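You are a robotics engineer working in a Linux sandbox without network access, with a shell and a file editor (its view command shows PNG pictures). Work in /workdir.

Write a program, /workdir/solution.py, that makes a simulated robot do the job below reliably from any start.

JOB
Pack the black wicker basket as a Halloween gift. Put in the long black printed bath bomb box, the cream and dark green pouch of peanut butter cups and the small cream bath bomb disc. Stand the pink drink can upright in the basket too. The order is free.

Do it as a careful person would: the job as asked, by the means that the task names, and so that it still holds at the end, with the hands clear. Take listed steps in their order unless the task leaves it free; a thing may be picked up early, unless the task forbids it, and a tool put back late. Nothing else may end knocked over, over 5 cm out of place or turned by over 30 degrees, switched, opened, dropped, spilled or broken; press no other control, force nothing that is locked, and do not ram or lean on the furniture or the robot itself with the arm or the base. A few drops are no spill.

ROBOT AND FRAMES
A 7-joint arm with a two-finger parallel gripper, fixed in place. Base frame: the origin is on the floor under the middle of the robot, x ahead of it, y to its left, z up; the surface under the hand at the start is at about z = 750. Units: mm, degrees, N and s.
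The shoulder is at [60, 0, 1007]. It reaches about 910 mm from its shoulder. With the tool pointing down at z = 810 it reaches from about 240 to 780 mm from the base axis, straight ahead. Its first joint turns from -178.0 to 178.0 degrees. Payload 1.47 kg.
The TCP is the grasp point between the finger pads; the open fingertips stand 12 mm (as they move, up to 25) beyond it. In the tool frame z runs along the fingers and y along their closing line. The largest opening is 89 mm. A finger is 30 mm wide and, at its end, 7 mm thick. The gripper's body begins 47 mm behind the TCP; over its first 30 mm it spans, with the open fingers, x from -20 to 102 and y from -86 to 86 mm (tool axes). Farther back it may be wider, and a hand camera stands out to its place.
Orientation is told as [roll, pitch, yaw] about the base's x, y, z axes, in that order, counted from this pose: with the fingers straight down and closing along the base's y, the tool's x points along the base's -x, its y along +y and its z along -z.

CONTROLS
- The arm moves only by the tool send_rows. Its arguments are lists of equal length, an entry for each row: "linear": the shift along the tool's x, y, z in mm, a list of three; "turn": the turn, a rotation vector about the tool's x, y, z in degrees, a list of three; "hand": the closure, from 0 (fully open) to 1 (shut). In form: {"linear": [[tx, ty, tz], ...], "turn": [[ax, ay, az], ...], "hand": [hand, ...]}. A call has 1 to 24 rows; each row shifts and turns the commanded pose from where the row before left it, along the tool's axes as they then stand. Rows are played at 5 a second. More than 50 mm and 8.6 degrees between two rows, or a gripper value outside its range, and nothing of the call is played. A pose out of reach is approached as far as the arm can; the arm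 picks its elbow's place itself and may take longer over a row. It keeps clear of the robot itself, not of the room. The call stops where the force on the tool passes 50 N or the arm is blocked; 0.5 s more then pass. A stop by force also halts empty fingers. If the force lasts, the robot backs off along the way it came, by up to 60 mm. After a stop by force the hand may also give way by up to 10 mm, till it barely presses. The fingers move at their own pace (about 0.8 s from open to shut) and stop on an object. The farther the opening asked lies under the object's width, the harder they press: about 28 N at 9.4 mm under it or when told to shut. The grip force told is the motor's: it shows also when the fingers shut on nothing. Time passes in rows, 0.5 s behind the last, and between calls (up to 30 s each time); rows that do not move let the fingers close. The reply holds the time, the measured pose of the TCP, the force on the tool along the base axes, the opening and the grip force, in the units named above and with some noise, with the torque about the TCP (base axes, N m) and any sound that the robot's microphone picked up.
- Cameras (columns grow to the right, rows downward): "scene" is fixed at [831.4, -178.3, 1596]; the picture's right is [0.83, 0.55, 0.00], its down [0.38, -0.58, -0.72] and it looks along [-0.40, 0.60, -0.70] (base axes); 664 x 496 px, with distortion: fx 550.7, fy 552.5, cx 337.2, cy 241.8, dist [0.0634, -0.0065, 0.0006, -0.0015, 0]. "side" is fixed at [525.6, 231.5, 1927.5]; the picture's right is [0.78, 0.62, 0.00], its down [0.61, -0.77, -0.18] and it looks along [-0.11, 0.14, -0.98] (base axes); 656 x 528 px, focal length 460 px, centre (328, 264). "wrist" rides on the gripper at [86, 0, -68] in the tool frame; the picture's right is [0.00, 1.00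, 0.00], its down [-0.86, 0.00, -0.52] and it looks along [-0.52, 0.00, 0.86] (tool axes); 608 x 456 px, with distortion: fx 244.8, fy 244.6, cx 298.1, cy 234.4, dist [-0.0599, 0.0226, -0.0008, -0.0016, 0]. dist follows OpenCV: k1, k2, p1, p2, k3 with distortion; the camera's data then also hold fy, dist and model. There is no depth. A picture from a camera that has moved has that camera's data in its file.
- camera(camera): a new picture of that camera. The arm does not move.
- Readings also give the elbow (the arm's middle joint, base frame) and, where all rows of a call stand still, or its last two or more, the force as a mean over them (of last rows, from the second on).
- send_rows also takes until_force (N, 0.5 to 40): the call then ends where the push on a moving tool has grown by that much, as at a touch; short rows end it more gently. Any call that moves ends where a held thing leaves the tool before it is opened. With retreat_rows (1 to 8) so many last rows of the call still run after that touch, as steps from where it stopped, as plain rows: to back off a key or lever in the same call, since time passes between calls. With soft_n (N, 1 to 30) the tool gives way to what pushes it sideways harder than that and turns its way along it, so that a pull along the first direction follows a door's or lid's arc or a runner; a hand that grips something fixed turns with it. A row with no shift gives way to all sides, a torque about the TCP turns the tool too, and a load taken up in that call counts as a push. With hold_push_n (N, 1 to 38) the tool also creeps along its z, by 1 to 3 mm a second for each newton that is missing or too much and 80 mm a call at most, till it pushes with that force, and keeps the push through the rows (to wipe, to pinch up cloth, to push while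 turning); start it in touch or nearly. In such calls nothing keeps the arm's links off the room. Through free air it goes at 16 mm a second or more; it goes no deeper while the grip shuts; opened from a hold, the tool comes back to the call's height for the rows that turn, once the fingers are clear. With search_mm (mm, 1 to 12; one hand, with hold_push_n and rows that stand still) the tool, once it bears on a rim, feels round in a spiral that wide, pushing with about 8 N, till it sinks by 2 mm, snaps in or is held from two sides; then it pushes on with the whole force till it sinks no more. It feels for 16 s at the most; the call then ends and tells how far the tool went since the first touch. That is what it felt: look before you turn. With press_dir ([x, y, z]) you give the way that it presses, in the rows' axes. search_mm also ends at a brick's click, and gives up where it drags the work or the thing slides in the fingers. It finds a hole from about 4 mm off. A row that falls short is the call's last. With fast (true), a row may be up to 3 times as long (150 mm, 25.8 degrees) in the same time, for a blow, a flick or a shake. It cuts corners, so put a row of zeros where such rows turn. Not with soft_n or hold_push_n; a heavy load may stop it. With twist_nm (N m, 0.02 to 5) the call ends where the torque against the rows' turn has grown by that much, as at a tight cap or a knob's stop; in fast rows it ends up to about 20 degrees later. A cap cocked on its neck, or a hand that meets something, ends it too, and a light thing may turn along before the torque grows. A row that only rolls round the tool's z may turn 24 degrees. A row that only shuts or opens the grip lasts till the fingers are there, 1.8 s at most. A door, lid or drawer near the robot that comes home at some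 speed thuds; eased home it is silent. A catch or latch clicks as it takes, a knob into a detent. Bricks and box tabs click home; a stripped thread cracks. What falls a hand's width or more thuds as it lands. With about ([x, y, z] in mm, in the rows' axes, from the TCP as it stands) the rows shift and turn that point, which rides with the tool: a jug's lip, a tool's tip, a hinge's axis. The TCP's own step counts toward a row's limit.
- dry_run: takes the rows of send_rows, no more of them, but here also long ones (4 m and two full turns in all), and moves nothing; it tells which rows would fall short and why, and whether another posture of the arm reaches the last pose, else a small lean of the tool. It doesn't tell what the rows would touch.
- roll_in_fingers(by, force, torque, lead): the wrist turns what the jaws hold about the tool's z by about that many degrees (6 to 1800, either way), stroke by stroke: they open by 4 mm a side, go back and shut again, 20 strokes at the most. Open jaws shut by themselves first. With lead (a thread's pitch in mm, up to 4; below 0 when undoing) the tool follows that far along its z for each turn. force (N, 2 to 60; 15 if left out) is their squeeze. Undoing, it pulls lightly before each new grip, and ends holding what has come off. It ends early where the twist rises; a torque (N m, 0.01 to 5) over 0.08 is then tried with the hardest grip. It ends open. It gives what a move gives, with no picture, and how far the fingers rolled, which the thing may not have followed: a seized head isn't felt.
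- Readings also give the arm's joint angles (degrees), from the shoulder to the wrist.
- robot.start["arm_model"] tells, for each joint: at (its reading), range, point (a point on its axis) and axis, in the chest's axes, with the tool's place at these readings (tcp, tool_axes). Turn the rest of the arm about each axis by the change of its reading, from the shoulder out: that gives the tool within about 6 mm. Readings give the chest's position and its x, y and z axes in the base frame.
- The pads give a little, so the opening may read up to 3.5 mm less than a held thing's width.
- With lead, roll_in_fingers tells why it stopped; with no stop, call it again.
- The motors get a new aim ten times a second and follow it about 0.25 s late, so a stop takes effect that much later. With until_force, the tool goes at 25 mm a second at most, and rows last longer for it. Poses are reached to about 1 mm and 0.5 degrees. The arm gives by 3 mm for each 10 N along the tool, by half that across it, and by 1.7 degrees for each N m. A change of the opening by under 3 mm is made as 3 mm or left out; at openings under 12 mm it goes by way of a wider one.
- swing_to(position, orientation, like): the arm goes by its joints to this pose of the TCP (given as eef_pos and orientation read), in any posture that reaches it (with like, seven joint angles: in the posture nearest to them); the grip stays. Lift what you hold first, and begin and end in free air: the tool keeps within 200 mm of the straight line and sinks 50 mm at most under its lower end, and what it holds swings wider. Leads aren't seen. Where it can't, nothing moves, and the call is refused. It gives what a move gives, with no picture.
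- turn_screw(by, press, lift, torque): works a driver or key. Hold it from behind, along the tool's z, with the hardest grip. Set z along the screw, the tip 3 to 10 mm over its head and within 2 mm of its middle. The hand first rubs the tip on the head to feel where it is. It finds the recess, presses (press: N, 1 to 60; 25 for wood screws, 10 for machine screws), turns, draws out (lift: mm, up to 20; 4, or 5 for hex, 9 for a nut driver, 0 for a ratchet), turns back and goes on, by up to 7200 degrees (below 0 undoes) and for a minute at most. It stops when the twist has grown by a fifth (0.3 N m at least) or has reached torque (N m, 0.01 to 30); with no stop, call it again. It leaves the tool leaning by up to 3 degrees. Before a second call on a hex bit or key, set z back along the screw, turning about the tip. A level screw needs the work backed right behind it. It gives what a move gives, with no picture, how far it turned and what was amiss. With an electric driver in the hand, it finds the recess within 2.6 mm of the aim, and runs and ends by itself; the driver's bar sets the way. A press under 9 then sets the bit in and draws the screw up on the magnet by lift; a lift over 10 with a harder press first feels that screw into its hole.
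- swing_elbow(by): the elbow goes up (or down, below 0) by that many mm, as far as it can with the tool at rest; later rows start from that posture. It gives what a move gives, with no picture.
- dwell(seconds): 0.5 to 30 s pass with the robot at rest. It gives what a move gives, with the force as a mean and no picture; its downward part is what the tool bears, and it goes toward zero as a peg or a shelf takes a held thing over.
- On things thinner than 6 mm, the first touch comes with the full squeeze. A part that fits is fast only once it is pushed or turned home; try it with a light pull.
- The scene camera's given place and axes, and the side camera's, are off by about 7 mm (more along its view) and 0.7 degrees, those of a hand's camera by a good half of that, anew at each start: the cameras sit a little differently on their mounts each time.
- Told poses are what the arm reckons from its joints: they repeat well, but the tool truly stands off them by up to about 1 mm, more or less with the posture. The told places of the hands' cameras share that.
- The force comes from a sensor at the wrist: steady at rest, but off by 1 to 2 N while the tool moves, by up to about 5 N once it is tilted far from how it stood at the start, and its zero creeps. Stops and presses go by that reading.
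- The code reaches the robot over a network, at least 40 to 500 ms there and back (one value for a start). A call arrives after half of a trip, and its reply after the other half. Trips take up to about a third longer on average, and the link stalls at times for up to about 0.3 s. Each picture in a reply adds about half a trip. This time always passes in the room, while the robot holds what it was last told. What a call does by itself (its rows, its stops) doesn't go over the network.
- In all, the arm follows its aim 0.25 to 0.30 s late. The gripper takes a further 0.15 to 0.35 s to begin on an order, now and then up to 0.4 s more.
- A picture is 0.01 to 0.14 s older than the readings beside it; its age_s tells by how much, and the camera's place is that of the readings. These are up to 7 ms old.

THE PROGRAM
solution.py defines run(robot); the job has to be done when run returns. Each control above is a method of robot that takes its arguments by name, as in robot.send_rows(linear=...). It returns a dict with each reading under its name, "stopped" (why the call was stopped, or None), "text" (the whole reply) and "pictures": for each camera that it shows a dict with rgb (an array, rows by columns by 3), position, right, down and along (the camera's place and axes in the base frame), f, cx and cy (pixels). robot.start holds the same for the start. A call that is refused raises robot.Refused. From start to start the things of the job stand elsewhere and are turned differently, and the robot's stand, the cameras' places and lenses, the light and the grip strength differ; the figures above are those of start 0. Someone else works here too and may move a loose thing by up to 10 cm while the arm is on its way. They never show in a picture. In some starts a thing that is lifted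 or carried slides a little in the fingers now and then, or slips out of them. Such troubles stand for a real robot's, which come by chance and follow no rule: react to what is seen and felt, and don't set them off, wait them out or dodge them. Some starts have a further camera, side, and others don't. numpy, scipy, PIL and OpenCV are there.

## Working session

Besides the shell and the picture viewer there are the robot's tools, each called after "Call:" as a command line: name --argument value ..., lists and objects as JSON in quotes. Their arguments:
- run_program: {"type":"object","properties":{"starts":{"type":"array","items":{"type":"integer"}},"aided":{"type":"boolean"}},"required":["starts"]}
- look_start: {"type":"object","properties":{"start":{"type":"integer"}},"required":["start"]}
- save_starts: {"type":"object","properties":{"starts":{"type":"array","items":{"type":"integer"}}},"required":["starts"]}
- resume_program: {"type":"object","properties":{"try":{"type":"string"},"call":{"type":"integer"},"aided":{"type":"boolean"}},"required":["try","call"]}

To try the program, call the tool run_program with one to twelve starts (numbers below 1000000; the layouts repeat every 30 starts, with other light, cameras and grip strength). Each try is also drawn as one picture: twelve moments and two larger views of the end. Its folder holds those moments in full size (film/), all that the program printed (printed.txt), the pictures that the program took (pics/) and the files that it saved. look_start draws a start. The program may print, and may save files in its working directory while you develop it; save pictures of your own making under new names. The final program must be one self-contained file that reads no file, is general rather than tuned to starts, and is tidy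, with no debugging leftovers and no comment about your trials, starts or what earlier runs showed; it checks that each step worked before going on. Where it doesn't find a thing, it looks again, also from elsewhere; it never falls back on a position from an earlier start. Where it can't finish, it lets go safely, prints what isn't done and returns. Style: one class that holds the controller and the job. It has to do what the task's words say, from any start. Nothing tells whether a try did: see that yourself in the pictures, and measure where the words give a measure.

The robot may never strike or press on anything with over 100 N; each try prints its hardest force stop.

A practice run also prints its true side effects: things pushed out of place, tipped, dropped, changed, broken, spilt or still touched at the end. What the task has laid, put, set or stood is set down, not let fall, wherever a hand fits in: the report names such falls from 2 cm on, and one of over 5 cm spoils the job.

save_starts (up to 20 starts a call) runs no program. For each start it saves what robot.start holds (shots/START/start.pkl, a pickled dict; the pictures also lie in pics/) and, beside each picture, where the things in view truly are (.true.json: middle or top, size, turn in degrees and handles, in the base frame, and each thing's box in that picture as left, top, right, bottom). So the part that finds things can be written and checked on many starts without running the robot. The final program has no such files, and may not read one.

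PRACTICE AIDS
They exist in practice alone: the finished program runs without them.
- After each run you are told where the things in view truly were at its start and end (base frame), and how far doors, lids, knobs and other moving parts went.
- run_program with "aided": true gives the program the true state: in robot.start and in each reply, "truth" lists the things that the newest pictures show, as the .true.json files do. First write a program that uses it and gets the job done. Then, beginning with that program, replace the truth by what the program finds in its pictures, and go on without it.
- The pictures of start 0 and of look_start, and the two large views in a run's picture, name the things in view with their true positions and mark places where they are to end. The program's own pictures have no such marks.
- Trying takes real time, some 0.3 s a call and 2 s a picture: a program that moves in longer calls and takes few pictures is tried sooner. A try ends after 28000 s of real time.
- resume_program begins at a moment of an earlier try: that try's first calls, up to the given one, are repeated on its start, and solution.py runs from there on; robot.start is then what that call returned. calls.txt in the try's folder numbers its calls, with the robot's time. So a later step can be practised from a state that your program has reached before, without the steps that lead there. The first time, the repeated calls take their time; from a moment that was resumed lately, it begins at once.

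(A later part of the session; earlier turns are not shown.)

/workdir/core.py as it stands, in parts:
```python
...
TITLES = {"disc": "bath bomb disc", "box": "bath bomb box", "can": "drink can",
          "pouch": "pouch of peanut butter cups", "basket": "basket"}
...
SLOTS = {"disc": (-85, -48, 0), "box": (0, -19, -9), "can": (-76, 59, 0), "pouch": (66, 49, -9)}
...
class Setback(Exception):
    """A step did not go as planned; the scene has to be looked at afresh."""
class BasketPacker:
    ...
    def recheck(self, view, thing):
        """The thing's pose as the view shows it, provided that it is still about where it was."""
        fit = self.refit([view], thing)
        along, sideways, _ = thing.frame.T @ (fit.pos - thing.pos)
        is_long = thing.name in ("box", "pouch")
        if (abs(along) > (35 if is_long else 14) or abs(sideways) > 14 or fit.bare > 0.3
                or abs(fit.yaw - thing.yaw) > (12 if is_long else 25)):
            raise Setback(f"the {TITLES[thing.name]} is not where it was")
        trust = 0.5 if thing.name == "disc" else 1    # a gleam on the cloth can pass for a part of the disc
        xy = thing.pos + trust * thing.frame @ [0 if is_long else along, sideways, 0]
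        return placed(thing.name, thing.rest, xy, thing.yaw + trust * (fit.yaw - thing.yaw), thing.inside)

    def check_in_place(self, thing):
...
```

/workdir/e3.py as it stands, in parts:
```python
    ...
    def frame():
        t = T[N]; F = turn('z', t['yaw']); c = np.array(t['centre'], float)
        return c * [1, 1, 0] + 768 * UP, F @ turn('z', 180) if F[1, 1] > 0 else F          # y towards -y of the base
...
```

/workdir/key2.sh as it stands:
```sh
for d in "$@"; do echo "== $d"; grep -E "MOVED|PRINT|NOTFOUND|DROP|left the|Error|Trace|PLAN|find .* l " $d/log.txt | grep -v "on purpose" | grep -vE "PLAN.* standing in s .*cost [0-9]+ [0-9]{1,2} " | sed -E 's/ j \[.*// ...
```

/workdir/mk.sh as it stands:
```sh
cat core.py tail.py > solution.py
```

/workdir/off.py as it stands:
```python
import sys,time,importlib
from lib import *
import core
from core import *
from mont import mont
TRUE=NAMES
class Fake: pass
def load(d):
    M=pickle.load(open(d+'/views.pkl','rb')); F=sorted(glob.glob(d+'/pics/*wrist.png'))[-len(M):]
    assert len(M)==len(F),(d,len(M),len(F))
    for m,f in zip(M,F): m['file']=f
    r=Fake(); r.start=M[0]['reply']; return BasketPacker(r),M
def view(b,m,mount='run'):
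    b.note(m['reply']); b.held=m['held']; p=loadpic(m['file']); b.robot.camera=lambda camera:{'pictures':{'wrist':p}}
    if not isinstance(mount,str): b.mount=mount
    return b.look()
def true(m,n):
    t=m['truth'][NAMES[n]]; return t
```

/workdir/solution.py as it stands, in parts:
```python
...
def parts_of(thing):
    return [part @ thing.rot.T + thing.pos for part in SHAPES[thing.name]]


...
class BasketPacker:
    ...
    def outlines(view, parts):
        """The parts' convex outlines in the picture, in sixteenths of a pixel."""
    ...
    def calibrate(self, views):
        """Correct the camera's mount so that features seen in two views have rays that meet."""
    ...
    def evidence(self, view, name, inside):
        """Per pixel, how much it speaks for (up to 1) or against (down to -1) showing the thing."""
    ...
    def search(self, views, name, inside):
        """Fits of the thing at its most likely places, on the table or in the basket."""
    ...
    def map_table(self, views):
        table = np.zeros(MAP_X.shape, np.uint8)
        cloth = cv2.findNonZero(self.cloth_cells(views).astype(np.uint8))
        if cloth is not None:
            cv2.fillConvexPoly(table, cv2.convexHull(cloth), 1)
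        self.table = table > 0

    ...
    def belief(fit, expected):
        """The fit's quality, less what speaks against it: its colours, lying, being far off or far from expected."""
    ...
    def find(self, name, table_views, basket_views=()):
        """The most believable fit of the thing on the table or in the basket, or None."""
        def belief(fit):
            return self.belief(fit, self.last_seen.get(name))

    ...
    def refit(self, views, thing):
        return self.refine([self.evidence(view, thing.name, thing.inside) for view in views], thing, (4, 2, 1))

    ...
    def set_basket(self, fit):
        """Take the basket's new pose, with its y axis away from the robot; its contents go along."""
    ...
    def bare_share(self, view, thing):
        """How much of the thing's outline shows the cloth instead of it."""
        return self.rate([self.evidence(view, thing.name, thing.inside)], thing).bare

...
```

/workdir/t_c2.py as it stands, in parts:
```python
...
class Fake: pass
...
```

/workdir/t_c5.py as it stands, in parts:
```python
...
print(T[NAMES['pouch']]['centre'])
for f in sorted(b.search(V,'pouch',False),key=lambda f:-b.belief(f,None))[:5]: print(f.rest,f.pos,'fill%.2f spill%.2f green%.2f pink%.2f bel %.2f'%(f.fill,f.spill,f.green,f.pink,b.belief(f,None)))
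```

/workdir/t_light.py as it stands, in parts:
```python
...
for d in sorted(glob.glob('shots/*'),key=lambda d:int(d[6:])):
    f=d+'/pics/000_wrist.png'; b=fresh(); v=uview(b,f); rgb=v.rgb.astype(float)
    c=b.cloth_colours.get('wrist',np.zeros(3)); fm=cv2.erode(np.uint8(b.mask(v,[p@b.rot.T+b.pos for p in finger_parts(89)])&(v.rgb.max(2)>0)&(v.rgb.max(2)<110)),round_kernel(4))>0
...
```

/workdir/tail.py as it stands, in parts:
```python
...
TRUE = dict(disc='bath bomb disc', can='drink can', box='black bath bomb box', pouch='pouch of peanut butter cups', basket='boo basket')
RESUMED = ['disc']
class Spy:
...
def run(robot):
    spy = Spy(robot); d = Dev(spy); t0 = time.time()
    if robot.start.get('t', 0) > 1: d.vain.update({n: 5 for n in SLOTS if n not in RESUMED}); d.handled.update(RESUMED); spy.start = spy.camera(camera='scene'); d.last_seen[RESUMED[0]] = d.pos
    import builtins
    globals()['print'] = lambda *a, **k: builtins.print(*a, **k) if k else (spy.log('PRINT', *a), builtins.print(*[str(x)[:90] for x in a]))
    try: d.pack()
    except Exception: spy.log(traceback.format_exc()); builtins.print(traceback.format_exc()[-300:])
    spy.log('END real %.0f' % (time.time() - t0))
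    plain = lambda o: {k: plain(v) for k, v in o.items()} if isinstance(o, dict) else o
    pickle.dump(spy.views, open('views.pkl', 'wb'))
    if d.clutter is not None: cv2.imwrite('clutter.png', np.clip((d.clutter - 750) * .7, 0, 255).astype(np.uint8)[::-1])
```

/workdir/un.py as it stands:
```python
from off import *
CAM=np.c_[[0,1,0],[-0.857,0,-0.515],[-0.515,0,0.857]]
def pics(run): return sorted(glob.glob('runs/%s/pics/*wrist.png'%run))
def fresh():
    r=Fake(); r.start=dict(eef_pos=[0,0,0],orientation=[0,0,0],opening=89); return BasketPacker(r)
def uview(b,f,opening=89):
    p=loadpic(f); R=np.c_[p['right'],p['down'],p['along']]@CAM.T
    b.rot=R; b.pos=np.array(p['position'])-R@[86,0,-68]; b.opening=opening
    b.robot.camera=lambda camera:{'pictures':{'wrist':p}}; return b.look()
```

Call:
run_program --starts '[446,447,448,449,450,451,452,453,454,455,456,457]'

```text
start 446: the program ran to its end; ended at 704 s after 307 calls; force stops 0; side effects: soda tipped; soda was dropped, not set down; drink can was let fall 6 cm into its place; picture: runs/077_start446/film.png
truly, at the start (base frame, mm): black bath bomb box middle [603.0, 513.0, 804.0], turned -84.0 degrees; boo basket middle [414.0, 244.0, 846.0], turned 135.0 degrees; pouch of peanut butter cups middle [750.0, 77.0, 847.0], turned -19.0 degrees; drink can middle [231.0, 480.0, 807.0], turned -148.0 degrees; basket top [414.0, 244.0, 756.0], turned 135.0 degrees; bath bomb disc middle [149.0, 558.0, 773.0], turned 153.0 degrees
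truly, at the end (base frame, mm): black bath bomb box middle [404.0, 230.0, 810.0], turned 126.0 degrees; boo basket middle [414.0, 244.0, 846.0], turned 135.0 degrees; pouch of peanut butter cups middle [490.0, 284.0, 850.0]; drink can middle [236.0, 563.0, 783.0], turned -174.0 degrees; basket top [414.0, 244.0, 756.0], turned 135.0 degrees; bath bomb disc middle [299.0, 264.0, 779.0], turned 15.0 degrees; pouch of crispy chocolates middle [163.0, 696.0, 845.0], turned 130.0 degrees; tumbler lid middle [212.0, 870.0, 920.0], turned 145.0 degrees; bath bomb box flap middle [329.0, 332.0, 809.0], turned to 0.0 degrees (shut 0.0, open 150.0); candy jar lid middle [35.0, 813.0, 862.0], turned 135.0 degrees; halloween tumbler middle [212.0, 870.0, 836.0], turned 145.0 degrees
truly, parts that move: bath bomb box flap turns from 0 (shut) to 150 (open) degrees: 0 at the start, 0 to 0 on the way, 0 at the end; ink pad lid turns from 0 (shut) to 180 (open) degrees: 180 at the start, 180 to 180 on the way, 180 at the end; kitchen scale tare button slides from 0 (shut) to 2 (open) mm: -0 at the start, -0 to -0 on the way, -0 at the end
Setback: stopped in row 5: the held thing left the tool; the commanded pose is now the measured one.
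Setback: the drink can is not where it was.
Setback: the drink can is not where it was.
Setback: the drink can is not where it was.
Setback: the drink can is not where it was.
Setback: the drink can is not where it was.
Not done: the drink can is not packed.

start 447: the program ran to its end; ended at 270 s after 128 calls; force stops 0; side effects: none; picture: runs/077_start447/film.png
truly, at the start (base frame, mm): black bath bomb box middle [696.0, 176.0, 804.0], turned -114.0 degrees; boo basket middle [415.0, 80.0, 846.0], turned 90.0 degrees; pouch of peanut butter cups middle [571.0, -294.0, 847.0], turned 21.0 degrees; drink can middle [461.0, 367.0, 807.0], turned -90.0 degrees; basket top [415.0, 80.0, 756.0], turned 90.0 degrees; bath bomb disc middle [593.0, 356.0, 773.0], turned -44.0 degrees
truly, at the end (base frame, mm): black bath bomb box middle [396.0, 66.0, 810.0], turned -99.0 degrees; boo basket middle [415.0, 80.0, 846.0], turned 90.0 degrees; pouch of peanut butter cups middle [450.0, 8.0, 851.0]; drink can middle [476.0, 154.0, 813.0], turned 30.0 degrees; basket top [415.0, 80.0, 756.0], turned 90.0 degrees; bath bomb disc middle [352.0, 167.0, 779.0], turned 0.0 degrees; bath bomb box flap middle [377.0, -59.0, 809.0], turned to 0.0 degrees (shut 0.0, open 150.0)
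truly, parts that move: bath bomb box flap turns from 0 (shut) to 150 (open) degrees: 0 at the start, 0 to 0 on the way, 0 at the end; pumpkin lamp button slides from 0 (shut) to 2 (open) mm: -0 at the start, -0 to -0 on the way, -0 at the end; ink pad lid turns from 0 (shut) to 180 (open) degrees: 180 at the start, 180 to 180 on the way, 180 at the end
The basket is packed.

start 448: the program ran to its end; ended at 282 s after 127 calls; force stops 0; side effects: none; picture: runs/077_start448/film.png
truly, at the start (base frame, mm): black bath bomb box middle [585.0, 540.0, 804.0], turned -14.0 degrees; boo basket middle [414.0, 315.0, 846.0], turned 135.0 degrees; pouch of peanut butter cups middle [830.0, 231.0, 847.0], turned -169.0 degrees; drink can middle [230.0, 583.0, 807.0], turned 16.0 degrees; basket top [414.0, 315.0, 756.0], turned 135.0 degrees; bath bomb disc middle [133.0, 614.0, 773.0], turned 64.0 degrees
truly, at the end (base frame, mm): black bath bomb box middle [384.0, 275.0, 810.0], turned -58.0 degrees; boo basket middle [414.0, 315.0, 846.0], turned 135.0 degrees; pouch of peanut butter cups middle [428.0, 272.0, 834.0]; drink can middle [408.0, 400.0, 813.0], turned -13.0 degrees; basket top [414.0, 315.0, 756.0], turned 135.0 degrees; bath bomb disc middle [311.0, 332.0, 779.0], turned -135.0 degrees; bath bomb box flap middle [452.0, 168.0, 809.0], turned to -0.0 degrees (shut 0.0, open 150.0)
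truly, parts that move: bath bomb box flap turns from 0 (shut) to 150 (open) degrees: 0 at the start, 0 to 0 on the way, -0 at the end; ink pad lid turns from 0 (shut) to 180 (open) degrees: 180 at the start, 180 to 180 on the way, 180 at the end
The basket is packed.

start 449: the program ran to its end; ended at 349 s after 163 calls; force stops 0; side effects: none; picture: runs/077_start449/film.png
truly, at the start (base frame, mm): black bath bomb box middle [801.0, 169.0, 804.0], turned -42.0 degrees; boo basket middle [415.0, 80.0, 846.0], turned 90.0 degrees; pouch of peanut butter cups middle [528.0, -421.0, 847.0], turned 98.0 degrees; drink can middle [304.0, 322.0, 807.0], turned -3.0 degrees; basket top [415.0, 80.0, 756.0], turned 90.0 degrees; bath bomb disc middle [517.0, 405.0, 773.0], turned 39.0 degrees
truly, at the end (base frame, mm): black bath bomb box middle [397.0, 74.0, 810.0], turned 81.0 degrees; boo basket middle [415.0, 80.0, 846.0], turned 90.0 degrees; pouch of peanut butter cups middle [486.0, 3.0, 851.0]; drink can middle [471.0, 148.0, 813.0], turned 72.0 degrees; basket top [415.0, 80.0, 756.0], turned 90.0 degrees; bath bomb disc middle [369.0, 180.0, 779.0], turned -90.0 degrees; bath bomb box flap middle [417.0, 199.0, 809.0], turned to 0.0 degrees (shut 0.0, open 150.0)
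truly, parts that move: pumpkin lamp button slides from 0 (shut) to 2 (open) mm: -0 at the start, -0 to -0 on the way, -0 at the end; bath bomb box flap turns from 0 (shut) to 150 (open) degrees: 0 at the start, 0 to 0 on the way, 0 at the end; ink pad lid turns from 0 (shut) to 180 (open) degrees: 180 at the start, 180 to 180 on the way, 180 at the end
The basket is packed.

start 450: the program ran to its end; ended at 287 s after 129 calls; force stops 0; side effects: none; picture: runs/077_start450/film.png
truly, at the start (base frame, mm): black bath bomb box middle [653.0, 571.0, 804.0], turned -157.0 degrees; boo basket middle [449.0, 350.0, 846.0], turned 135.0 degrees; pouch of peanut butter cups middle [696.0, 200.0, 847.0], turned 36.0 degrees; drink can middle [434.0, 744.0, 807.0], turned 10.0 degrees; basket top [449.0, 350.0, 756.0], turned 135.0 degrees; bath bomb disc middle [130.0, 675.0, 773.0], turned 111.0 degrees
truly, at the end (base frame, mm): black bath bomb box middle [445.0, 325.0, 810.0], turned -55.0 degrees; boo basket middle [449.0, 350.0, 846.0], turned 135.0 degrees; pouch of peanut butter cups middle [523.0, 332.0, 851.0]; drink can middle [442.0, 445.0, 813.0], turned -5.0 degrees; basket top [449.0, 350.0, 756.0], turned 135.0 degrees; bath bomb disc middle [351.0, 389.0, 779.0], turned -45.0 degrees; bath bomb box flap middle [519.0, 222.0, 809.0], turned to 0.0 degrees (shut 0.0, open 150.0)
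truly, parts that move: bath bomb box flap turns from 0 (shut) to 150 (open) degrees: 0 at the start, 0 to 0 on the way, 0 at the end; ink pad lid turns from 0 (shut) to 180 (open) degrees: 180 at the start, 180 to 180 on the way, 180 at the end; kitchen scale tare button slides from 0 (shut) to 2 (open) mm: -0 at the start, -0 to -0 on the way, -0 at the end; pumpkin lamp button slides from 0 (shut) to 2 (open) mm: -0 at the start, -0 to -0 on the way, -0 at the end
The basket is packed.

start 451: the program ran to its end; ended at 280 s after 129 calls; force stops 0; side effects: none; picture: runs/077_start451/film.png
truly, at the start (base frame, mm): black bath bomb box middle [706.0, -207.0, 804.0], turned 104.0 degrees; boo basket middle [465.0, -170.0, 846.0], turned 90.0 degrees; pouch of peanut butter cups middle [616.0, -646.0, 847.0], turned 56.0 degrees; drink can middle [716.0, 159.0, 807.0], turned -104.0 degrees; basket top [465.0, -170.0, 756.0], turned 90.0 degrees; bath bomb disc middle [582.0, 158.0, 773.0], turned -148.0 degrees
truly, at the end (base frame, mm): black bath bomb box middle [434.0, -175.0, 810.0], turned 72.0 degrees; boo basket middle [465.0, -170.0, 846.0], turned 90.0 degrees; pouch of peanut butter cups middle [495.0, -256.0, 850.0]; drink can middle [519.0, -110.0, 813.0], turned 91.0 degrees; basket top [465.0, -170.0, 756.0], turned 90.0 degrees; bath bomb disc middle [419.0, -83.0, 779.0], turned 75.0 degrees; bath bomb box flap middle [473.0, -55.0, 809.0], turned to 0.0 degrees (shut 0.0, open 150.0)
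truly, parts that move: bath bomb box flap turns from 0 (shut) to 150 (open) degrees: 0 at the start, 0 to 0 on the way, 0 at the end; ink pad lid turns from 0 (shut) to 180 (open) degrees: 180 at the start, 180 to 180 on the way, 180 at the end; pumpkin lamp button slides from 0 (shut) to 2 (open) mm: -0 at the start, -0 to -0 on the way, -0 at the end
The basket is packed.

start 452: the program ran to its end; ended at 319 s after 127 calls; force stops 0; side effects: none; picture: runs/077_start452/film.png
truly, at the start (base frame, mm): black bath bomb box middle [578.0, 571.0, 804.0], turned -24.0 degrees; boo basket middle [449.0, 279.0, 846.0], turned 135.0 degrees; pouch of peanut butter cups middle [735.0, 137.0, 847.0], turned -53.0 degrees; drink can middle [185.0, 515.0, 807.0], turned 11.0 degrees; basket top [449.0, 279.0, 756.0], turned 135.0 degrees; bath bomb disc middle [158.0, 415.0, 773.0], turned 162.0 degrees
truly, at the end (base frame, mm): black bath bomb box middle [437.0, 259.0, 810.0], turned -54.0 degrees; boo basket middle [449.0, 279.0, 846.0], turned 135.0 degrees; pouch of peanut butter cups middle [520.0, 264.0, 851.0]; drink can middle [444.0, 357.0, 813.0], turned -19.0 degrees; basket top [449.0, 279.0, 756.0], turned 135.0 degrees; bath bomb disc middle [353.0, 285.0, 779.0], turned 75.0 degrees; bath bomb box flap middle [512.0, 156.0, 809.0], turned to 0.0 degrees (shut 0.0, open 150.0)
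truly, parts that move: bath bomb box flap turns from 0 (shut) to 150 (open) degrees: 0 at the start, 0 to 0 on the way, 0 at the end; ink pad lid turns from 0 (shut) to 180 (open) degrees: 180 at the start, 180 to 180 on the way, 180 at the end
The basket is packed.

start 453: the program ran to its end; ended at 260 s after 129 calls; force stops 0; side effects: none; picture: runs/077_start453/film.png
truly, at the start (base frame, mm): black bath bomb box middle [829.0, 120.0, 804.0], turned 1.0 degrees; boo basket middle [415.0, 80.0, 846.0], turned 90.0 degrees; pouch of peanut butter cups middle [606.0, -325.0, 847.0], turned 108.0 degrees; drink can middle [714.0, 397.0, 807.0], turned 4.0 degrees; basket top [415.0, 80.0, 756.0], turned 90.0 degrees; bath bomb disc middle [362.0, 546.0, 773.0], turned -9.0 degrees
truly, at the end (base frame, mm): black bath bomb box middle [395.0, 74.0, 810.0], turned 81.0 degrees; boo basket middle [415.0, 80.0, 846.0], turned 90.0 degrees; pouch of peanut butter cups middle [470.0, 7.0, 850.0]; drink can middle [471.0, 140.0, 813.0], turned -42.0 degrees; basket top [415.0, 80.0, 756.0], turned 90.0 degrees; bath bomb disc middle [347.0, 166.0, 779.0], turned 180.0 degrees; bath bomb box flap middle [415.0, 199.0, 809.0], turned to 0.0 degrees (shut 0.0, open 150.0)
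truly, parts that move: pumpkin lamp button slides from 0 (shut) to 2 (open) mm: -0 at the start, -0 to -0 on the way, -0 at the end; kitchen scale tare button slides from 0 (shut) to 2 (open) mm: -0 at the start, -0 to -0 on the way, -0 at the end; bath bomb box flap turns from 0 (shut) to 150 (open) degrees: 0 at the start, 0 to 0 on the way, 0 at the end; ink pad lid turns from 0 (shut) to 180 (open) degrees: 180 at the start, 180 to 180 on the way, 180 at the end
The basket is packed.

start 454: the program ran to its end; ended at 418 s after 211 calls; force stops 0; side effects: none; picture: runs/077_start454/film.png
truly, at the start (base frame, mm): black bath bomb box middle [678.0, 507.0, 804.0], turned 47.0 degrees; boo basket middle [414.0, 244.0, 846.0], turned 135.0 degrees; pouch of peanut butter cups middle [818.0, 149.0, 847.0], turned 75.0 degrees; drink can middle [349.0, 580.0, 807.0], turned -73.0 degrees; basket top [414.0, 244.0, 756.0], turned 135.0 degrees; bath bomb disc middle [174.0, 468.0, 773.0], turned -77.0 degrees
truly, at the end (base frame, mm): black bath bomb box middle [402.0, 230.0, 810.0], turned -54.0 degrees; boo basket middle [414.0, 244.0, 846.0], turned 135.0 degrees; pouch of peanut butter cups middle [476.0, 246.0, 847.0]; drink can middle [411.0, 326.0, 813.0], turned -90.0 degrees; basket top [414.0, 244.0, 756.0], turned 135.0 degrees; bath bomb disc middle [301.0, 274.0, 779.0], turned -179.0 degrees
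truly, parts that move: ink pad lid turns from 0 (shut) to 180 (open) degrees: 180 at the start, 180 to 180 on the way, 180 at the end; bath bomb box flap turns from 0 (shut) to 150 (open) degrees: 0 at the start, 0 to 0 on the way, -0 at the end
Setback: stopped in row 6: the held thing left the tool; the commanded pose is now the measured one.
Setback: stopped in row 17: the held thing left the tool; the commanded pose is now the measured one.
The basket is packed.

start 455: the program ran to its end; ended at 263 s after 127 calls; force stops 0; side effects: none; picture: runs/077_start455/film.png
truly, at the start (base frame, mm): black bath bomb box middle [434.0, 668.0, 804.0], turned -83.0 degrees; boo basket middle [414.0, 315.0, 846.0], turned 135.0 degrees; pouch of peanut butter cups middle [797.0, 160.0, 847.0], turned 131.0 degrees; drink can middle [91.0, 470.0, 807.0], turned 123.0 degrees; basket top [414.0, 315.0, 756.0], turned 135.0 degrees; bath bomb disc middle [127.0, 608.0, 773.0], turned 163.0 degrees
truly, at the end (base frame, mm): black bath bomb box middle [396.0, 307.0, 810.0], turned -54.0 degrees; boo basket middle [414.0, 315.0, 846.0], turned 135.0 degrees; pouch of peanut butter cups middle [499.0, 303.0, 851.0]; drink can middle [405.0, 411.0, 813.0], turned 79.0 degrees; basket top [414.0, 315.0, 756.0], turned 135.0 degrees; bath bomb disc middle [305.0, 333.0, 779.0], turned 45.0 degrees; bath bomb box flap middle [471.0, 205.0, 809.0], turned to 0.0 degrees (shut 0.0, open 150.0)
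truly, parts that move: bath bomb box flap turns from 0 (shut) to 150 (open) degrees: 0 at the start, 0 to 0 on the way, 0 at the end; ink pad lid turns from 0 (shut) to 180 (open) degrees: 180 at the start, 180 to 180 on the way, 180 at the end; pumpkin lamp button slides from 0 (shut) to 2 (open) mm: -0 at the start, -0 to -0 on the way, -0 at the end
The basket is packed.

start 456: the program ran to its end; ended at 360 s after 169 calls; force stops 0; side effects: none; picture: runs/077_start456/film.png
truly, at the start (base frame, mm): black bath bomb box middle [617.0, 472.0, 804.0], turned -102.0 degrees; boo basket middle [414.0, 244.0, 846.0], turned 135.0 degrees; pouch of peanut butter cups middle [838.0, 41.0, 847.0], turned -78.0 degrees; drink can middle [395.0, 635.0, 807.0], turned -143.0 degrees; basket top [414.0, 244.0, 756.0], turned 135.0 degrees; bath bomb disc middle [146.0, 426.0, 773.0], turned -178.0 degrees; pouch of crispy chocolates middle [166.0, 682.0, 845.0], turned 123.0 degrees
truly, at the end (base frame, mm): black bath bomb box middle [404.0, 234.0, 810.0], turned -54.0 degrees; boo basket middle [414.0, 244.0, 846.0], turned 135.0 degrees; pouch of peanut butter cups middle [506.0, 236.0, 851.0]; drink can middle [406.0, 333.0, 813.0], turned -176.0 degrees; basket top [414.0, 244.0, 756.0], turned 135.0 degrees; bath bomb disc middle [306.0, 264.0, 779.0], turned 45.0 degrees; bath bomb box flap middle [479.0, 132.0, 809.0], turned to 0.0 degrees (shut 0.0, open 150.0)
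truly, parts that move: bath bomb box flap turns from 0 (shut) to 150 (open) degrees: 0 at the start, 0 to 0 on the way, 0 at the end; ink pad lid turns from 0 (shut) to 180 (open) degrees: 180 at the start, 180 to 180 on the way, 180 at the end; pumpkin lamp button slides from 0 (shut) to 2 (open) mm: -0 at the start, -0 to -0 on the way, -0 at the end
Setback: stopped in row 9: the held thing left the tool; the commanded pose is now the measured one.
The basket is packed.

start 457: the program ran to its end; ended at 332 s after 168 calls; force stops 0; side effects: none; picture: runs/077_start457/film.png
truly, at the start (base frame, mm): black bath bomb box middle [691.0, 482.0, 804.0], turned 91.0 degrees; boo basket middle [414.0, 244.0, 846.0], turned 135.0 degrees; pouch of peanut butter cups middle [772.0, 64.0, 847.0], turned -172.0 degrees; drink can middle [83.0, 416.0, 807.0], turned 108.0 degrees; basket top [414.0, 244.0, 756.0], turned 135.0 degrees; bath bomb disc middle [105.0, 546.0, 773.0], turned -100.0 degrees; pouch of crispy chocolates middle [166.0, 682.0, 845.0], turned 123.0 degrees
truly, at the end (base frame, mm): black bath bomb box middle [403.0, 233.0, 810.0], turned 126.0 degrees; boo basket middle [414.0, 244.0, 846.0], turned 135.0 degrees; pouch of peanut butter cups middle [491.0, 234.0, 851.0]; drink can middle [414.0, 332.0, 813.0], turned 53.0 degrees; basket top [414.0, 244.0, 756.0], turned 135.0 degrees; bath bomb disc middle [305.0, 265.0, 779.0], turned -135.0 degrees; bath bomb box flap middle [329.0, 336.0, 809.0], turned to 0.0 degrees (shut 0.0, open 150.0)
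truly, parts that move: ink pad lid turns from 0 (shut) to 180 (open) degrees: 180 at the start, 180 to 180 on the way, 180 at the end; bath bomb box flap turns from 0 (shut) to 150 (open) degrees: 0 at the start, 0 to 0 on the way, 0 at the end; pumpkin lamp button slides from 0 (shut) to 2 (open) mm: -0 at the start, -0 to -0 on the way, -0 at the end
Setback: stopped in row 7: the held thing left the tool; the commanded pose is now the measured one.
The basket is packed.
```

View /workdir/runs/077_start446/film.png

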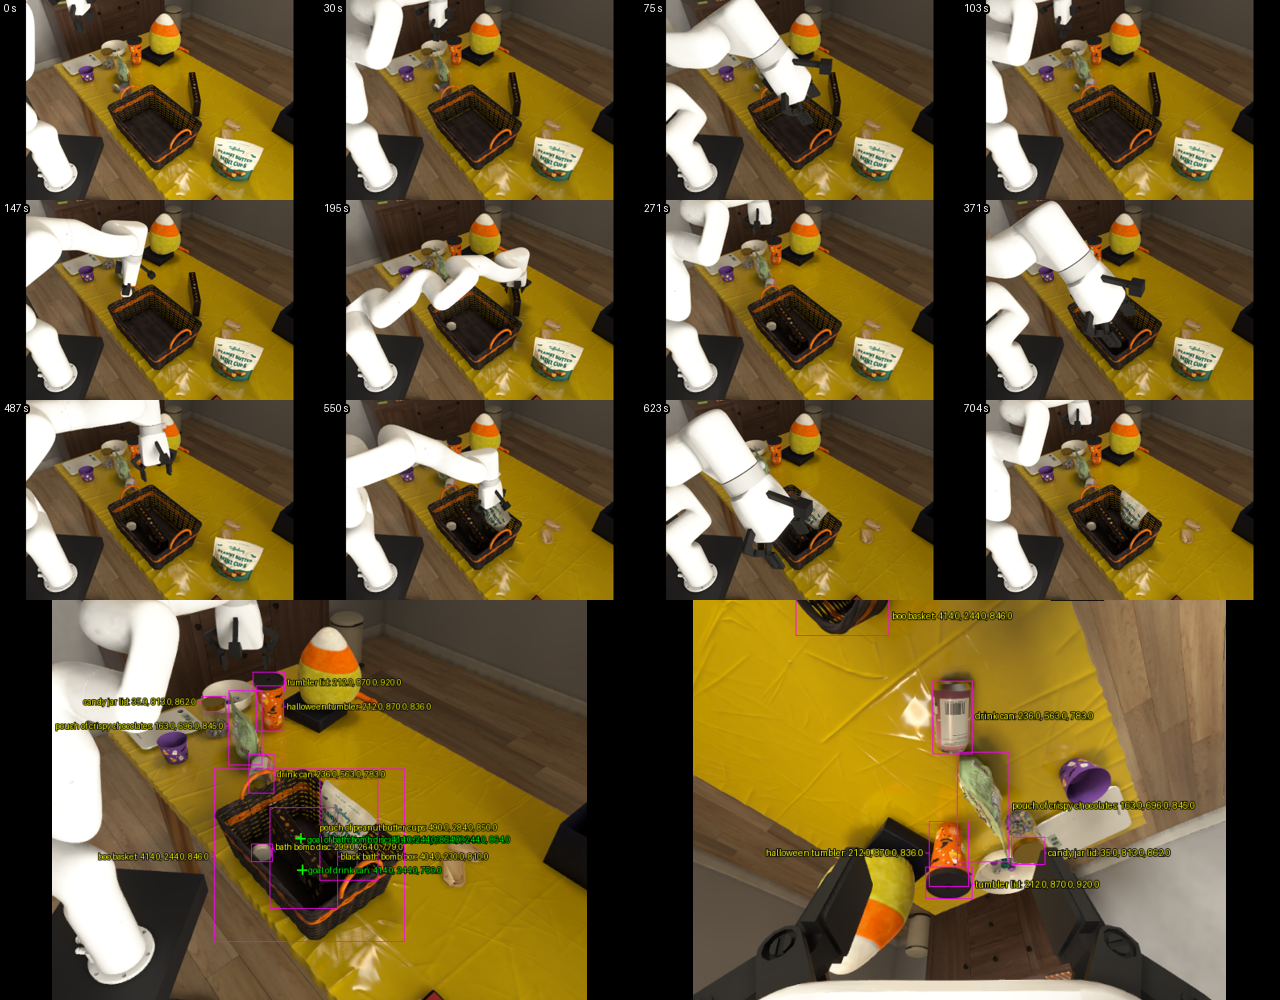

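```bash
cd /workdir; python - <<'E'
from PIL import Image
K=range(447,458)
o=Image.new('RGB',(378*4,280*3))
for i,k in enumerate(K): o.paste(Image.open('runs/077_start%d/film.png'%k).crop((690,600,1230,1000)).resize((378,280)),(378*(i%4),280*(i//4)))
o.paste(Image.open('runs/077_start448/film.png').crop((50,600,590,1000)).resize((378,280)),(378*3,560))
o.save('v/b.png')
E
ls runs/077_start446/pics/*.png | sed 's/.*\///;s/_wrist.png//;s/_scene.png/s/' | tr '\n' ' '; awk '{print $1,$2,$4}' runs/077_start446/calls.txt | sed -n 76,122p | tr '\n' ';'
```

```text
000s 000_side.png 000 002 003s 005 008 010 011s 013 015 018 020 023 026 031 034 036 037s 048 049s 051 053 056 057s 059 061 064 066 069 072 075 077 082 085 087 088s 094s 108 110 115 117 120 121s 127s 138 141 146 148 154 155s 157 159 161 162s 164 166 168 170 172 175 177 179 184 186 192 193s 195 197 199 200s 202 204 206 208 210 212 215 217 222 224 229 230s 232 234 236 237s 239 241 243 245 247 249 252 254 258 260 262 263s 267s 295 298 302 304 310 311s 313 315 317 318s 320 322 324 326 328 330 332 334 339 341 76 146.8 send_rows;77 147.1 camera;78 148.6 dwell;79 155.5 send_rows;80 161.1 send_rows;81 162.5 send_rows;82 163.7 send_rows;83 165.3 send_rows;84 167.0 send_rows;85 170.2 send_rows;86 172.5 swing_to;87 174.3 send_rows;88 174.5 camera;89 179.5 swing_to;90 179.7 camera;91 183.5 swing_to;92 184.9 send_rows;93 187.8 send_rows;94 188.1 camera;95 191.2 send_rows;96 191.5 camera;97 194.4 send_rows;98 194.7 camera;99 195.1 camera;100 197.1 send_rows;101 199.0 send_rows;102 204.7 send_rows;103 207.1 send_rows;104 207.3 camera;105 208.9 dwell;106 214.9 send_rows;107 220.5 send_rows;108 222.1 send_rows;109 223.5 send_rows;110 225.5 send_rows;111 228.3 send_rows;112 230.2 swing_to;113 231.8 send_rows;114 232.0 camera;115 237.0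 swing_to;116 237.3 camera;117 256.4 swing_to;118 257.8 send_rows;119 260.9 send_rows;120 261.1 camera;121 264.3 send_rows;122 264.6 camera;
```

View /workdir/v/b.png

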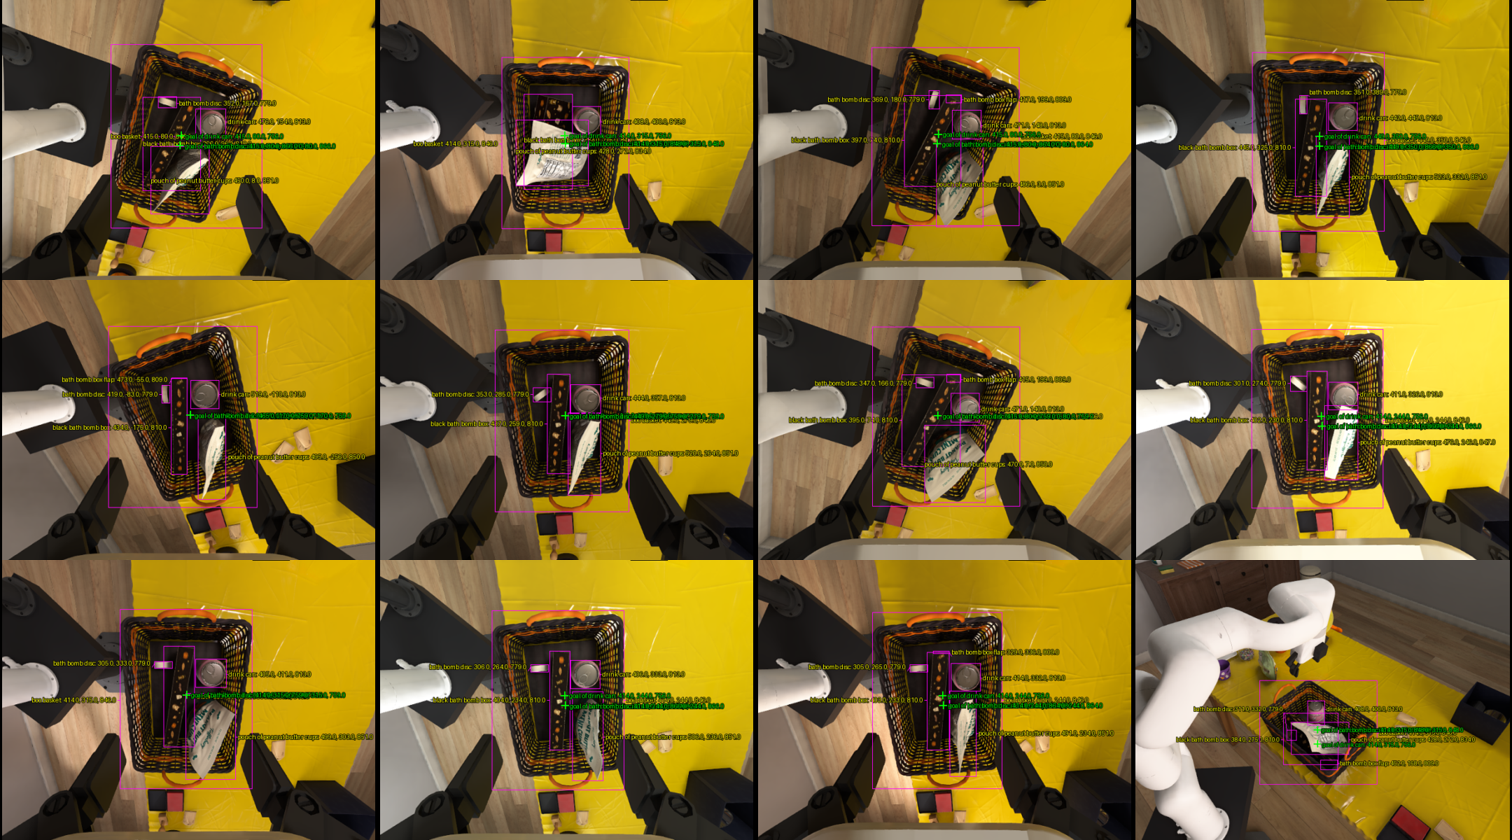

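```bash
cd /workdir && cp solution.py final_v12.py && cat > t_446.py <<'E'
import sys,importlib
from un import *
M=importlib.import_module(sys.argv[1] if len(sys.argv)>1 else 'core')
F=pics('077_start446'); N={int(f.split('/')[-1][:3]):f for f in F}
r=Fake(); r.start=dict(eef_pos=[0,0,0],orientation=[0,0,0],opening=89); b=M.BasketPacker(r)
ks=sorted(N); b.calibrate([uview(b,N[n]) for n in ks[1:11]]); T=[]
d=lambda c:'%s %s y%.0f fill %.2f spill %.2f bare %.2f pink %.2f px %d'%(c.rest,c.pos[:2].round(),c.yaw,c.fill,c.spill,c.bare,c.pink,c.pixels)
exp=np.array([231,480,900.])
for first,close in ((48,[146,148]),(154,[184,186]),(192,[222,224]),(229,[302,304]),(310,[339,341])):
    V=[uview(b,N[n]) for n in [k for k in ks if k>=first][:10]]
    b.map_table(V); b.set_basket(b.find('basket',V)); b.last_seen['can']=exp
    C=sorted(b.search(V,'can',False),key=lambda c:-b.belief(c,exp))
    for c in C[:2]: print(first,d(c),'bel %.2f'%b.belief(c,exp))
    t=b.find('can',V); exp=t.pos
    for n in close:
        v=uview(b,N[n]); f=b.refit([v],t); print('     close',n,d(f),'shift',(t.frame.T@(f.pos-t.pos))[:2].round(),'bare at t %.2f'%b.bare_share(v,t))
        if first in (48,154):
            im=v.rgb.copy(); e=np.dstack([np.uint8((b.evidence(v,'can',False).value+1)*127)]*3)
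            for x,col in ((t,(255,0,255)),(f,(0,255,255))):
                for o in b.outlines(v,M.parts_of(x)): cv2.polylines(im,[o],True,col,1,cv2.LINE_8,4)
            T.append(np.r_[im[100:,120:490],e[100:,120:490]])
cv2.imwrite('v/a.png',np.concatenate(T,1)[...,::-1])
E
OMP_NUM_THREADS=1 python t_446.py
```

```text
48 lying [234. 566.] y99 fill 0.86 spill 0.20 bare 0.06 pink 0.24 px 12192 bel 0.65
48 standing [232. 576.] y0 fill 0.55 spill 0.47 bare 0.21 pink 0.14 px 11260 bel 0.20
     close 146 lying [234. 564.] y95 fill 0.69 spill 0.21 bare 0.11 pink 0.13 px 13840 shift [-2.  0.] bare at t 0.11
     close 148 lying [232. 581.] y97 fill 0.71 spill 0.22 bare 0.07 pink 0.11 px 19256 shift [15.  0.] bare at t 0.15
154 lying [235. 564.] y98 fill 0.82 spill 0.15 bare 0.07 pink 0.23 px 12292 bel 0.67
154 standing [235. 568.] y0 fill 0.79 spill 0.50 bare 0.09 pink 0.14 px 9321 bel 0.41
     close 184 lying [235. 563.] y97 fill 0.69 spill 0.17 bare 0.11 pink 0.16 px 12711 shift [-1.  0.] bare at t 0.11
     close 186 lying [233. 571.] y97 fill 0.56 spill 0.22 bare 0.13 pink 0.09 px 18565 shift [7. 1.] bare at t 0.16
192 lying [234. 566.] y97 fill 0.85 spill 0.18 bare 0.06 pink 0.24 px 11595 bel 0.67
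192 standing [232. 578.] y0 fill 0.68 spill 0.43 bare 0.14 pink 0.16 px 9584 bel 0.37
     close 222 lying [234. 565.] y95 fill 0.69 spill 0.20 bare 0.10 pink 0.13 px 13847 shift [-1.  0.] bare at t 0.10
     close 224 lying [231. 581.] y99 fill 0.70 spill 0.21 bare 0.07 pink 0.10 px 19256 shift [15.  2.] bare at t 0.15
229 lying [234. 567.] y100 fill 0.85 spill 0.21 bare 0.06 pink 0.23 px 12274 bel 0.64
229 standing [232. 577.] y0 fill 0.54 spill 0.46 bare 0.21 pink 0.14 px 11393 bel 0.20
     close 302 lying [234. 565.] y95 fill 0.70 spill 0.21 bare 0.10 pink 0.13 px 13837 shift [-2.  0.] bare at t 0.10
     close 304 lying [231. 582.] y98 fill 0.70 spill 0.20 bare 0.07 pink 0.10 px 19094 shift [15.  0.] bare at t 0.15
310 lying [236. 564.] y98 fill 0.82 spill 0.15 bare 0.07 pink 0.23 px 12318 bel 0.67
310 standing [235. 569.] y0 fill 0.79 spill 0.48 bare 0.08 pink 0.15 px 9309 bel 0.43
     close 339 lying [234. 565.] y96 fill 0.68 spill 0.16 bare 0.11 pink 0.13 px 13409 shift [1. 2.] bare at t 0.12
     close 341 lying [231. 580.] y97 fill 0.68 spill 0.21 bare 0.08 pink 0.10 px 19109 shift [17.  2.] bare at t 0.17
```

View /workdir/v/a.png

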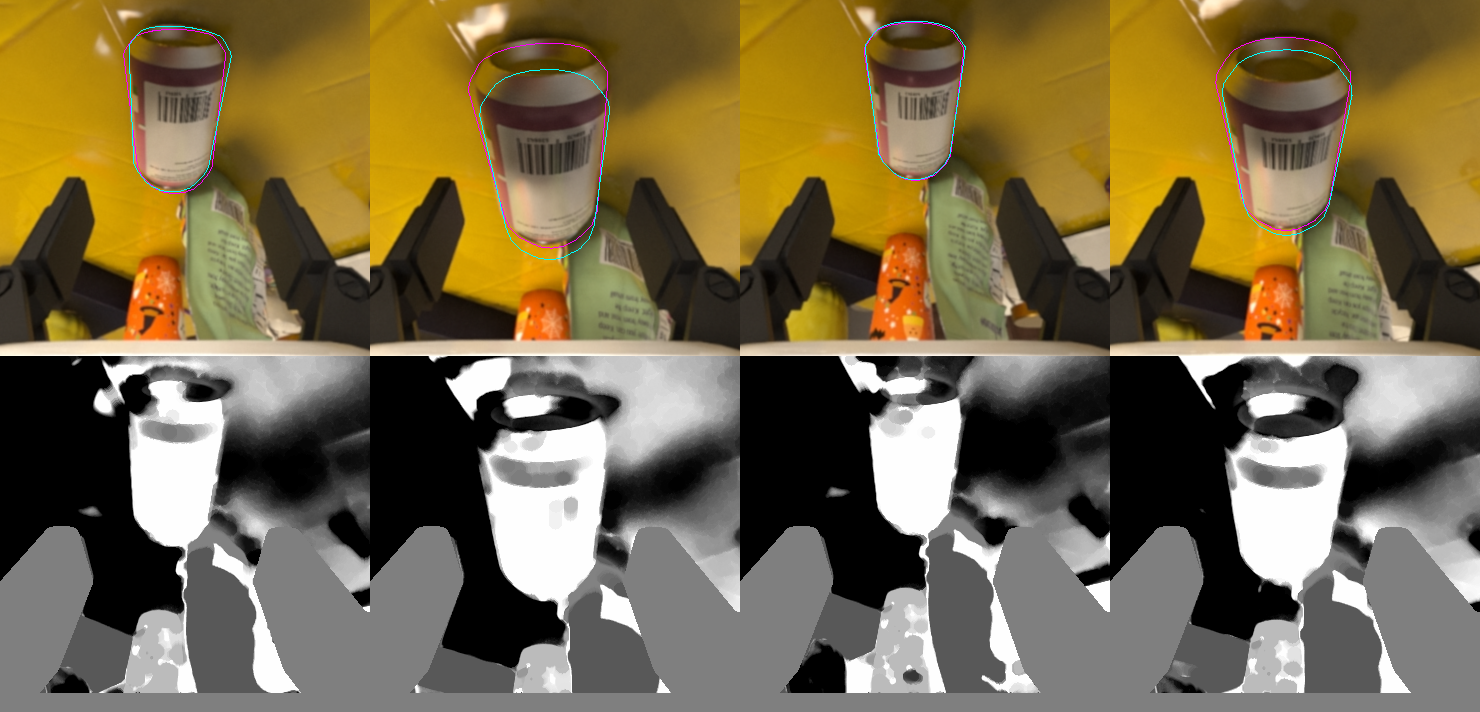

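```bash
cd /workdir && grep -h "refit 1 can l" runs/0[4-7]*/log.txt | python -c "
import sys,re,numpy as np
A=[(int(m[1]),abs(int(m[2]))) for l in sys.stdin for m in [re.search(r'shift (\d+) turn (-?\d+)',l)]]
print(len(A),'shift',sorted(a for a,b in A)[-15:],'turn',sorted(b for a,b in A)[-15:])"
grep -h "find can l" runs/0[4-7]*/log.txt | grep -o "ERR \[[^]]*\] yaw [-0-9None]*" | sed 's/ERR //;s/ yaw.*//' | sort -u | tr '\n' ' '; grep -h "refit 1 can l" runs/0[4-7]*/log.txt | grep ERR | sed -E 's/.*(bare[0-9.]+).*ERR (\[[^]]*\]).*shift/\1 \2/' | awk '{print}' | sort -k1 | tail -12; sed -n 36,42p runs/077_start446/calls.txt; sed -n 30,35p runs/077_start446/calls.txt
```

```text
34 shift [2, 2, 3, 3, 3, 3, 3, 4, 4, 4, 5, 6, 9, 9, 13] turn [1, 1, 1, 1, 2, 2, 2, 2, 2, 3, 3, 3, 6, 7, 13]
[ 0.4 -0.1] [ 0.4 -1.1] [ 0.5 -0.4] [ 1.6 -0. ] [ 1.7 -0.1] [ 3.7 -0.1] [ 5.  -0.1] [ 5.7 -0.4] [ 8.8 -4.4] [ 9.5 -3.8] [-0.2 -0.5] [-0.2 -1.6] [-0.5  7. ] [-0.5 -1.2] [-0.9  1.7] [-1.6 -0.2] [-10.   -4.9] [-2.2 -1.6] [-2.3 -0.5] [-2.6 -0.1] [-2.7 -4.7] [-2.9 -1.3] [-3.1 -0.6] [-3.2 -0.6] [-3.2 -1.6] [-4.  -1.7] [-8.6  0.2] [-8.6 -1.3] [-9.4 -2.3] [-9.7 -2.9] [0.4 0.1] [0.8 0.7] [0.9 0.8] [1. 0.] [1.1 1.7] [1.6 0.3] [1.7 1. ] [1.7 2.2] [1.8 1.5] [2.2 1.4] [2.6 0.6] [2.7 1.2] [3. 1.] [8.2 0.1] bare0.09 [2.1 1.2] 4 turn 7
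bare0.10 [3.6 0.2] 2 turn 0
bare0.11 [ 1.  -0.1] 1 turn -1
bare0.11 [-0.3 -0.1] 2 turn 0
bare0.11 [18.  -0.8] 13 turn -1
bare0.12 [-1.1 -1.7] 1 turn 2
bare0.13 [-11.6   0.2] 9 turn -1
bare0.14 [0.6 0.1] 1 turn -1
bare0.14 [0.6 0.2] 3 turn 0
bare0.14 [3.4 0.1] 2 turn 1
bare0.16 [-0.3 -0.1] 0 turn -1
bare0.16 [-2.2 -1.6] 1 turn 1
36 69.5 s send_rows
37 71.5 s send_rows
38 74.8 s swing_to
39 75.0 s camera
40 75.5 s camera
41 78.1 s swing_to
42 78.4 s camera
30 57.4 s camera
31 57.8 s camera
32 60.3 s send_rows
33 62.0 s send_rows
34 63.8 s send_rows
35 65.5 s dwell
```

```bash
cd /workdir && python - <<'E'
s=open('core.py').read()
a='''        is_long = thing.name in ("box", "pouch")
        if (abs(along) > (35 if is_long else 14) or abs(sideways) > 14 or fit.bare > 0.3
                or abs(fit.yaw - thing.yaw) > (12 if is_long else 25)):
            raise Setback(f"the {TITLES[thing.name]} is not where it was")
        trust = 0.5 if thing.name == "disc" else 1    # a gleam on the cloth can pass for a part of the disc
        xy = thing.pos + trust * thing.frame @ [0 if is_long else along, sideways, 0]
'''
b='''        is_long = thing.name in ("box", "pouch")
        vague_ends = is_long or (thing.name, thing.rest) == ("can", "lying")    # the can's ends mirror the cloth
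        if (abs(along) > (35 if vague_ends else 14) or abs(sideways) > 14 or fit.bare > 0.3
                or abs(fit.yaw - thing.yaw) > (12 if is_long else 25)):
            raise Setback(f"the {TITLES[thing.name]} is not where it was")
        trust = 0.5 if thing.name == "disc" else 1    # a gleam on the cloth can pass for a part of the disc
        xy = thing.pos + trust * thing.frame @ [0 if vague_ends else along, sideways, 0]
'''
assert a in s; open('core.py','w').write(s.replace(a,b))
t=open('tail.py').read()
t=t.replace("d.vain.update({n: 5 for n in SLOTS if n not in RESUMED}); ","d.vain['pouch'] = 5; ").replace("RESUMED = ['disc']","RESUMED = ['can']")
open('tail.py','w').write(t)
E
cp core.py core_v13.py; awk 'length>120' core.py; sh mk.sh; python -c "import solution"
```

```text
(no output)
```

Call:
resume_program --try "077_start446" --call 37

```text
start 446: the program ran to its end; ended at 863 s after 369 calls; force stops 0; side effects: none; picture: runs/078_start446/film.png
truly, at the start (base frame, mm): black bath bomb box middle [603.0, 513.0, 804.0], turned -84.0 degrees; boo basket middle [414.0, 244.0, 846.0], turned 135.0 degrees; pouch of peanut butter cups middle [750.0, 77.0, 847.0], turned -19.0 degrees; drink can middle [231.0, 480.0, 807.0], turned -148.0 degrees; basket top [414.0, 244.0, 756.0], turned 135.0 degrees; bath bomb disc middle [149.0, 558.0, 773.0], turned 153.0 degrees
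truly, at the end (base frame, mm): black bath bomb box middle [404.0, 229.0, 810.0], turned 126.0 degrees; boo basket middle [414.0, 244.0, 846.0], turned 135.0 degrees; pouch of peanut butter cups middle [750.0, 77.0, 847.0], turned -19.0 degrees; drink can middle [404.0, 339.0, 813.0], turned 73.0 degrees; basket top [414.0, 244.0, 756.0], turned 135.0 degrees; bath bomb disc middle [300.0, 266.0, 779.0], turned 15.0 degrees; bath bomb box flap middle [329.0, 331.0, 809.0], turned to 0.0 degrees (shut 0.0, open 150.0)
truly, parts that move: bath bomb box flap turns from 0 (shut) to 150 (open) degrees: 0 at the start, 0 to 0 on the way, 0 at the end; ink pad lid turns from 0 (shut) to 180 (open) degrees: 180 at the start, 180 to 180 on the way, 180 at the end; kitchen scale tare button slides from 0 (shut) to 2 (open) mm: -0 at the start, -0 to -0 on the way, -0 at the end
Setback: the drink can had to be moved on the table first.
Setback: stopped in row 9: the held thing left the tool; the commanded pose is now the mea
Setback: the drink can had to be moved on the table first.
Setback: stopped in row 23: the held thing left the tool; the commanded pose is now the me
Setback: the drink can had to be moved on the table first.
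Setback: the drink can had to be moved on the table first.
Not done: the pouch of peanut butter cups is not packed.
```

```bash
cd /workdir; grep -E "PLAN|left the|PRINT|find can|LOW|STOP" runs/078_start446/log.txt | grep -v "STOP.*FORCE" | sed -E 's/ j \[.*//; s/; the commanded.*//; s/ +/ /g; s/ bare.*belief/ bel/' | cut -c1-130 | head -50
```

```text
[27 118s] find can l [235. 566.] y97 q0.85-0.19 bel 0.67 next 0.36 standing [232. 577.]
[27 118s] PLAN disc standing in s z [-26. 0.] w 16 room 17.0 cost 16 48
[37 144s] LOW 82:47 92:31 112:59 132:14 212:14 222:172
[54 187s] PLAN box standing in s z [26. -0.] w 36 room 98.0 cost 14 41
[64 206s] LOW 198:310
[80 245s] PLAN can lying TABLE l z [9. 0.] w 66 room 23.0 cost 237 372
[90 286s] LOW 48:65
[97 304s] PRINT Setback: the drink can had to be moved on the table first.
[125 354s] find can l [219. 501.] y21 q0.83-0.08 bel 0.75 next 0.41 standing [217. 503.]
[125 354s] PLAN can lying TABLE s z [-57. -0.] w 66 room 73.0 cost 42 107
[135 380s] LOW 93:12
[137 384s] STOP send_rows row 9: the held thing left the tool [199.0, 497.9, 843.4] [0.3, 0.1, 0.5] open 0.0
[137 384s] PRINT Setback: stopped in row 9: the held thing left the tool
[166 437s] find can l [208. 501.] y40 q0.86-0.10 bel 0.76 next 0.24 standing [209. 501.]
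[166 437s] PLAN can lying TABLE l z [0. 0.] w 66 room 51.0 cost 203 286
[176 460s] LOW 39:20
[183 475s] PRINT Setback: the drink can had to be moved on the table first.
[211 525s] find can l [202. 482.] y21 q0.83-0.07 bel 0.76 next 0.40 standing [202. 484.]
[211 525s] PLAN can lying TABLE s z [-57. -0.] w 66 room 73.0 cost 43 106
[221 550s] LOW
[223 558s] STOP send_rows row 23: the held thing left the tool [191.1, 479.8, 864.4] [-0.1, -0.3, 0.1] open 12.5
[223 558s] PRINT Setback: stopped in row 23: the held thing left the tool
[252 610s] find can l [186. 448.] y88 q0.84-0.07 bel 0.77 next 0.29 standing [187. 458.]
[252 610s] PLAN can lying TABLE l z [0. 0.] w 66 room 40.0 cost 201 283
[262 632s] LOW 39:14
[269 648s] PRINT Setback: the drink can had to be moved on the table first.
[297 698s] find can l [178. 460.] y20 q0.79-0.05 bel 0.74 next 0.32 standing [173. 459.]
[297 698s] PLAN can lying TABLE s z [-57. -0.] w 66 room 73.0 cost 43 106
[307 728s] LOW 73:11
[316 748s] PRINT Setback: the drink can had to be moved on the table first.
[344 797s] find can s [181. 456.] y0 q0.84-0.12 bel 0.84 next -0.09 lying [698.8 -85.7]
[344 797s] PLAN can standing in s z [17. 30.] w 66 room 23.0 cost 13 63
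[354 824s] LOW 95:22 105:22 225:22 235:185
[369 863s] PRINT Not done: the pouch of peanut butter cups is not packed.
```

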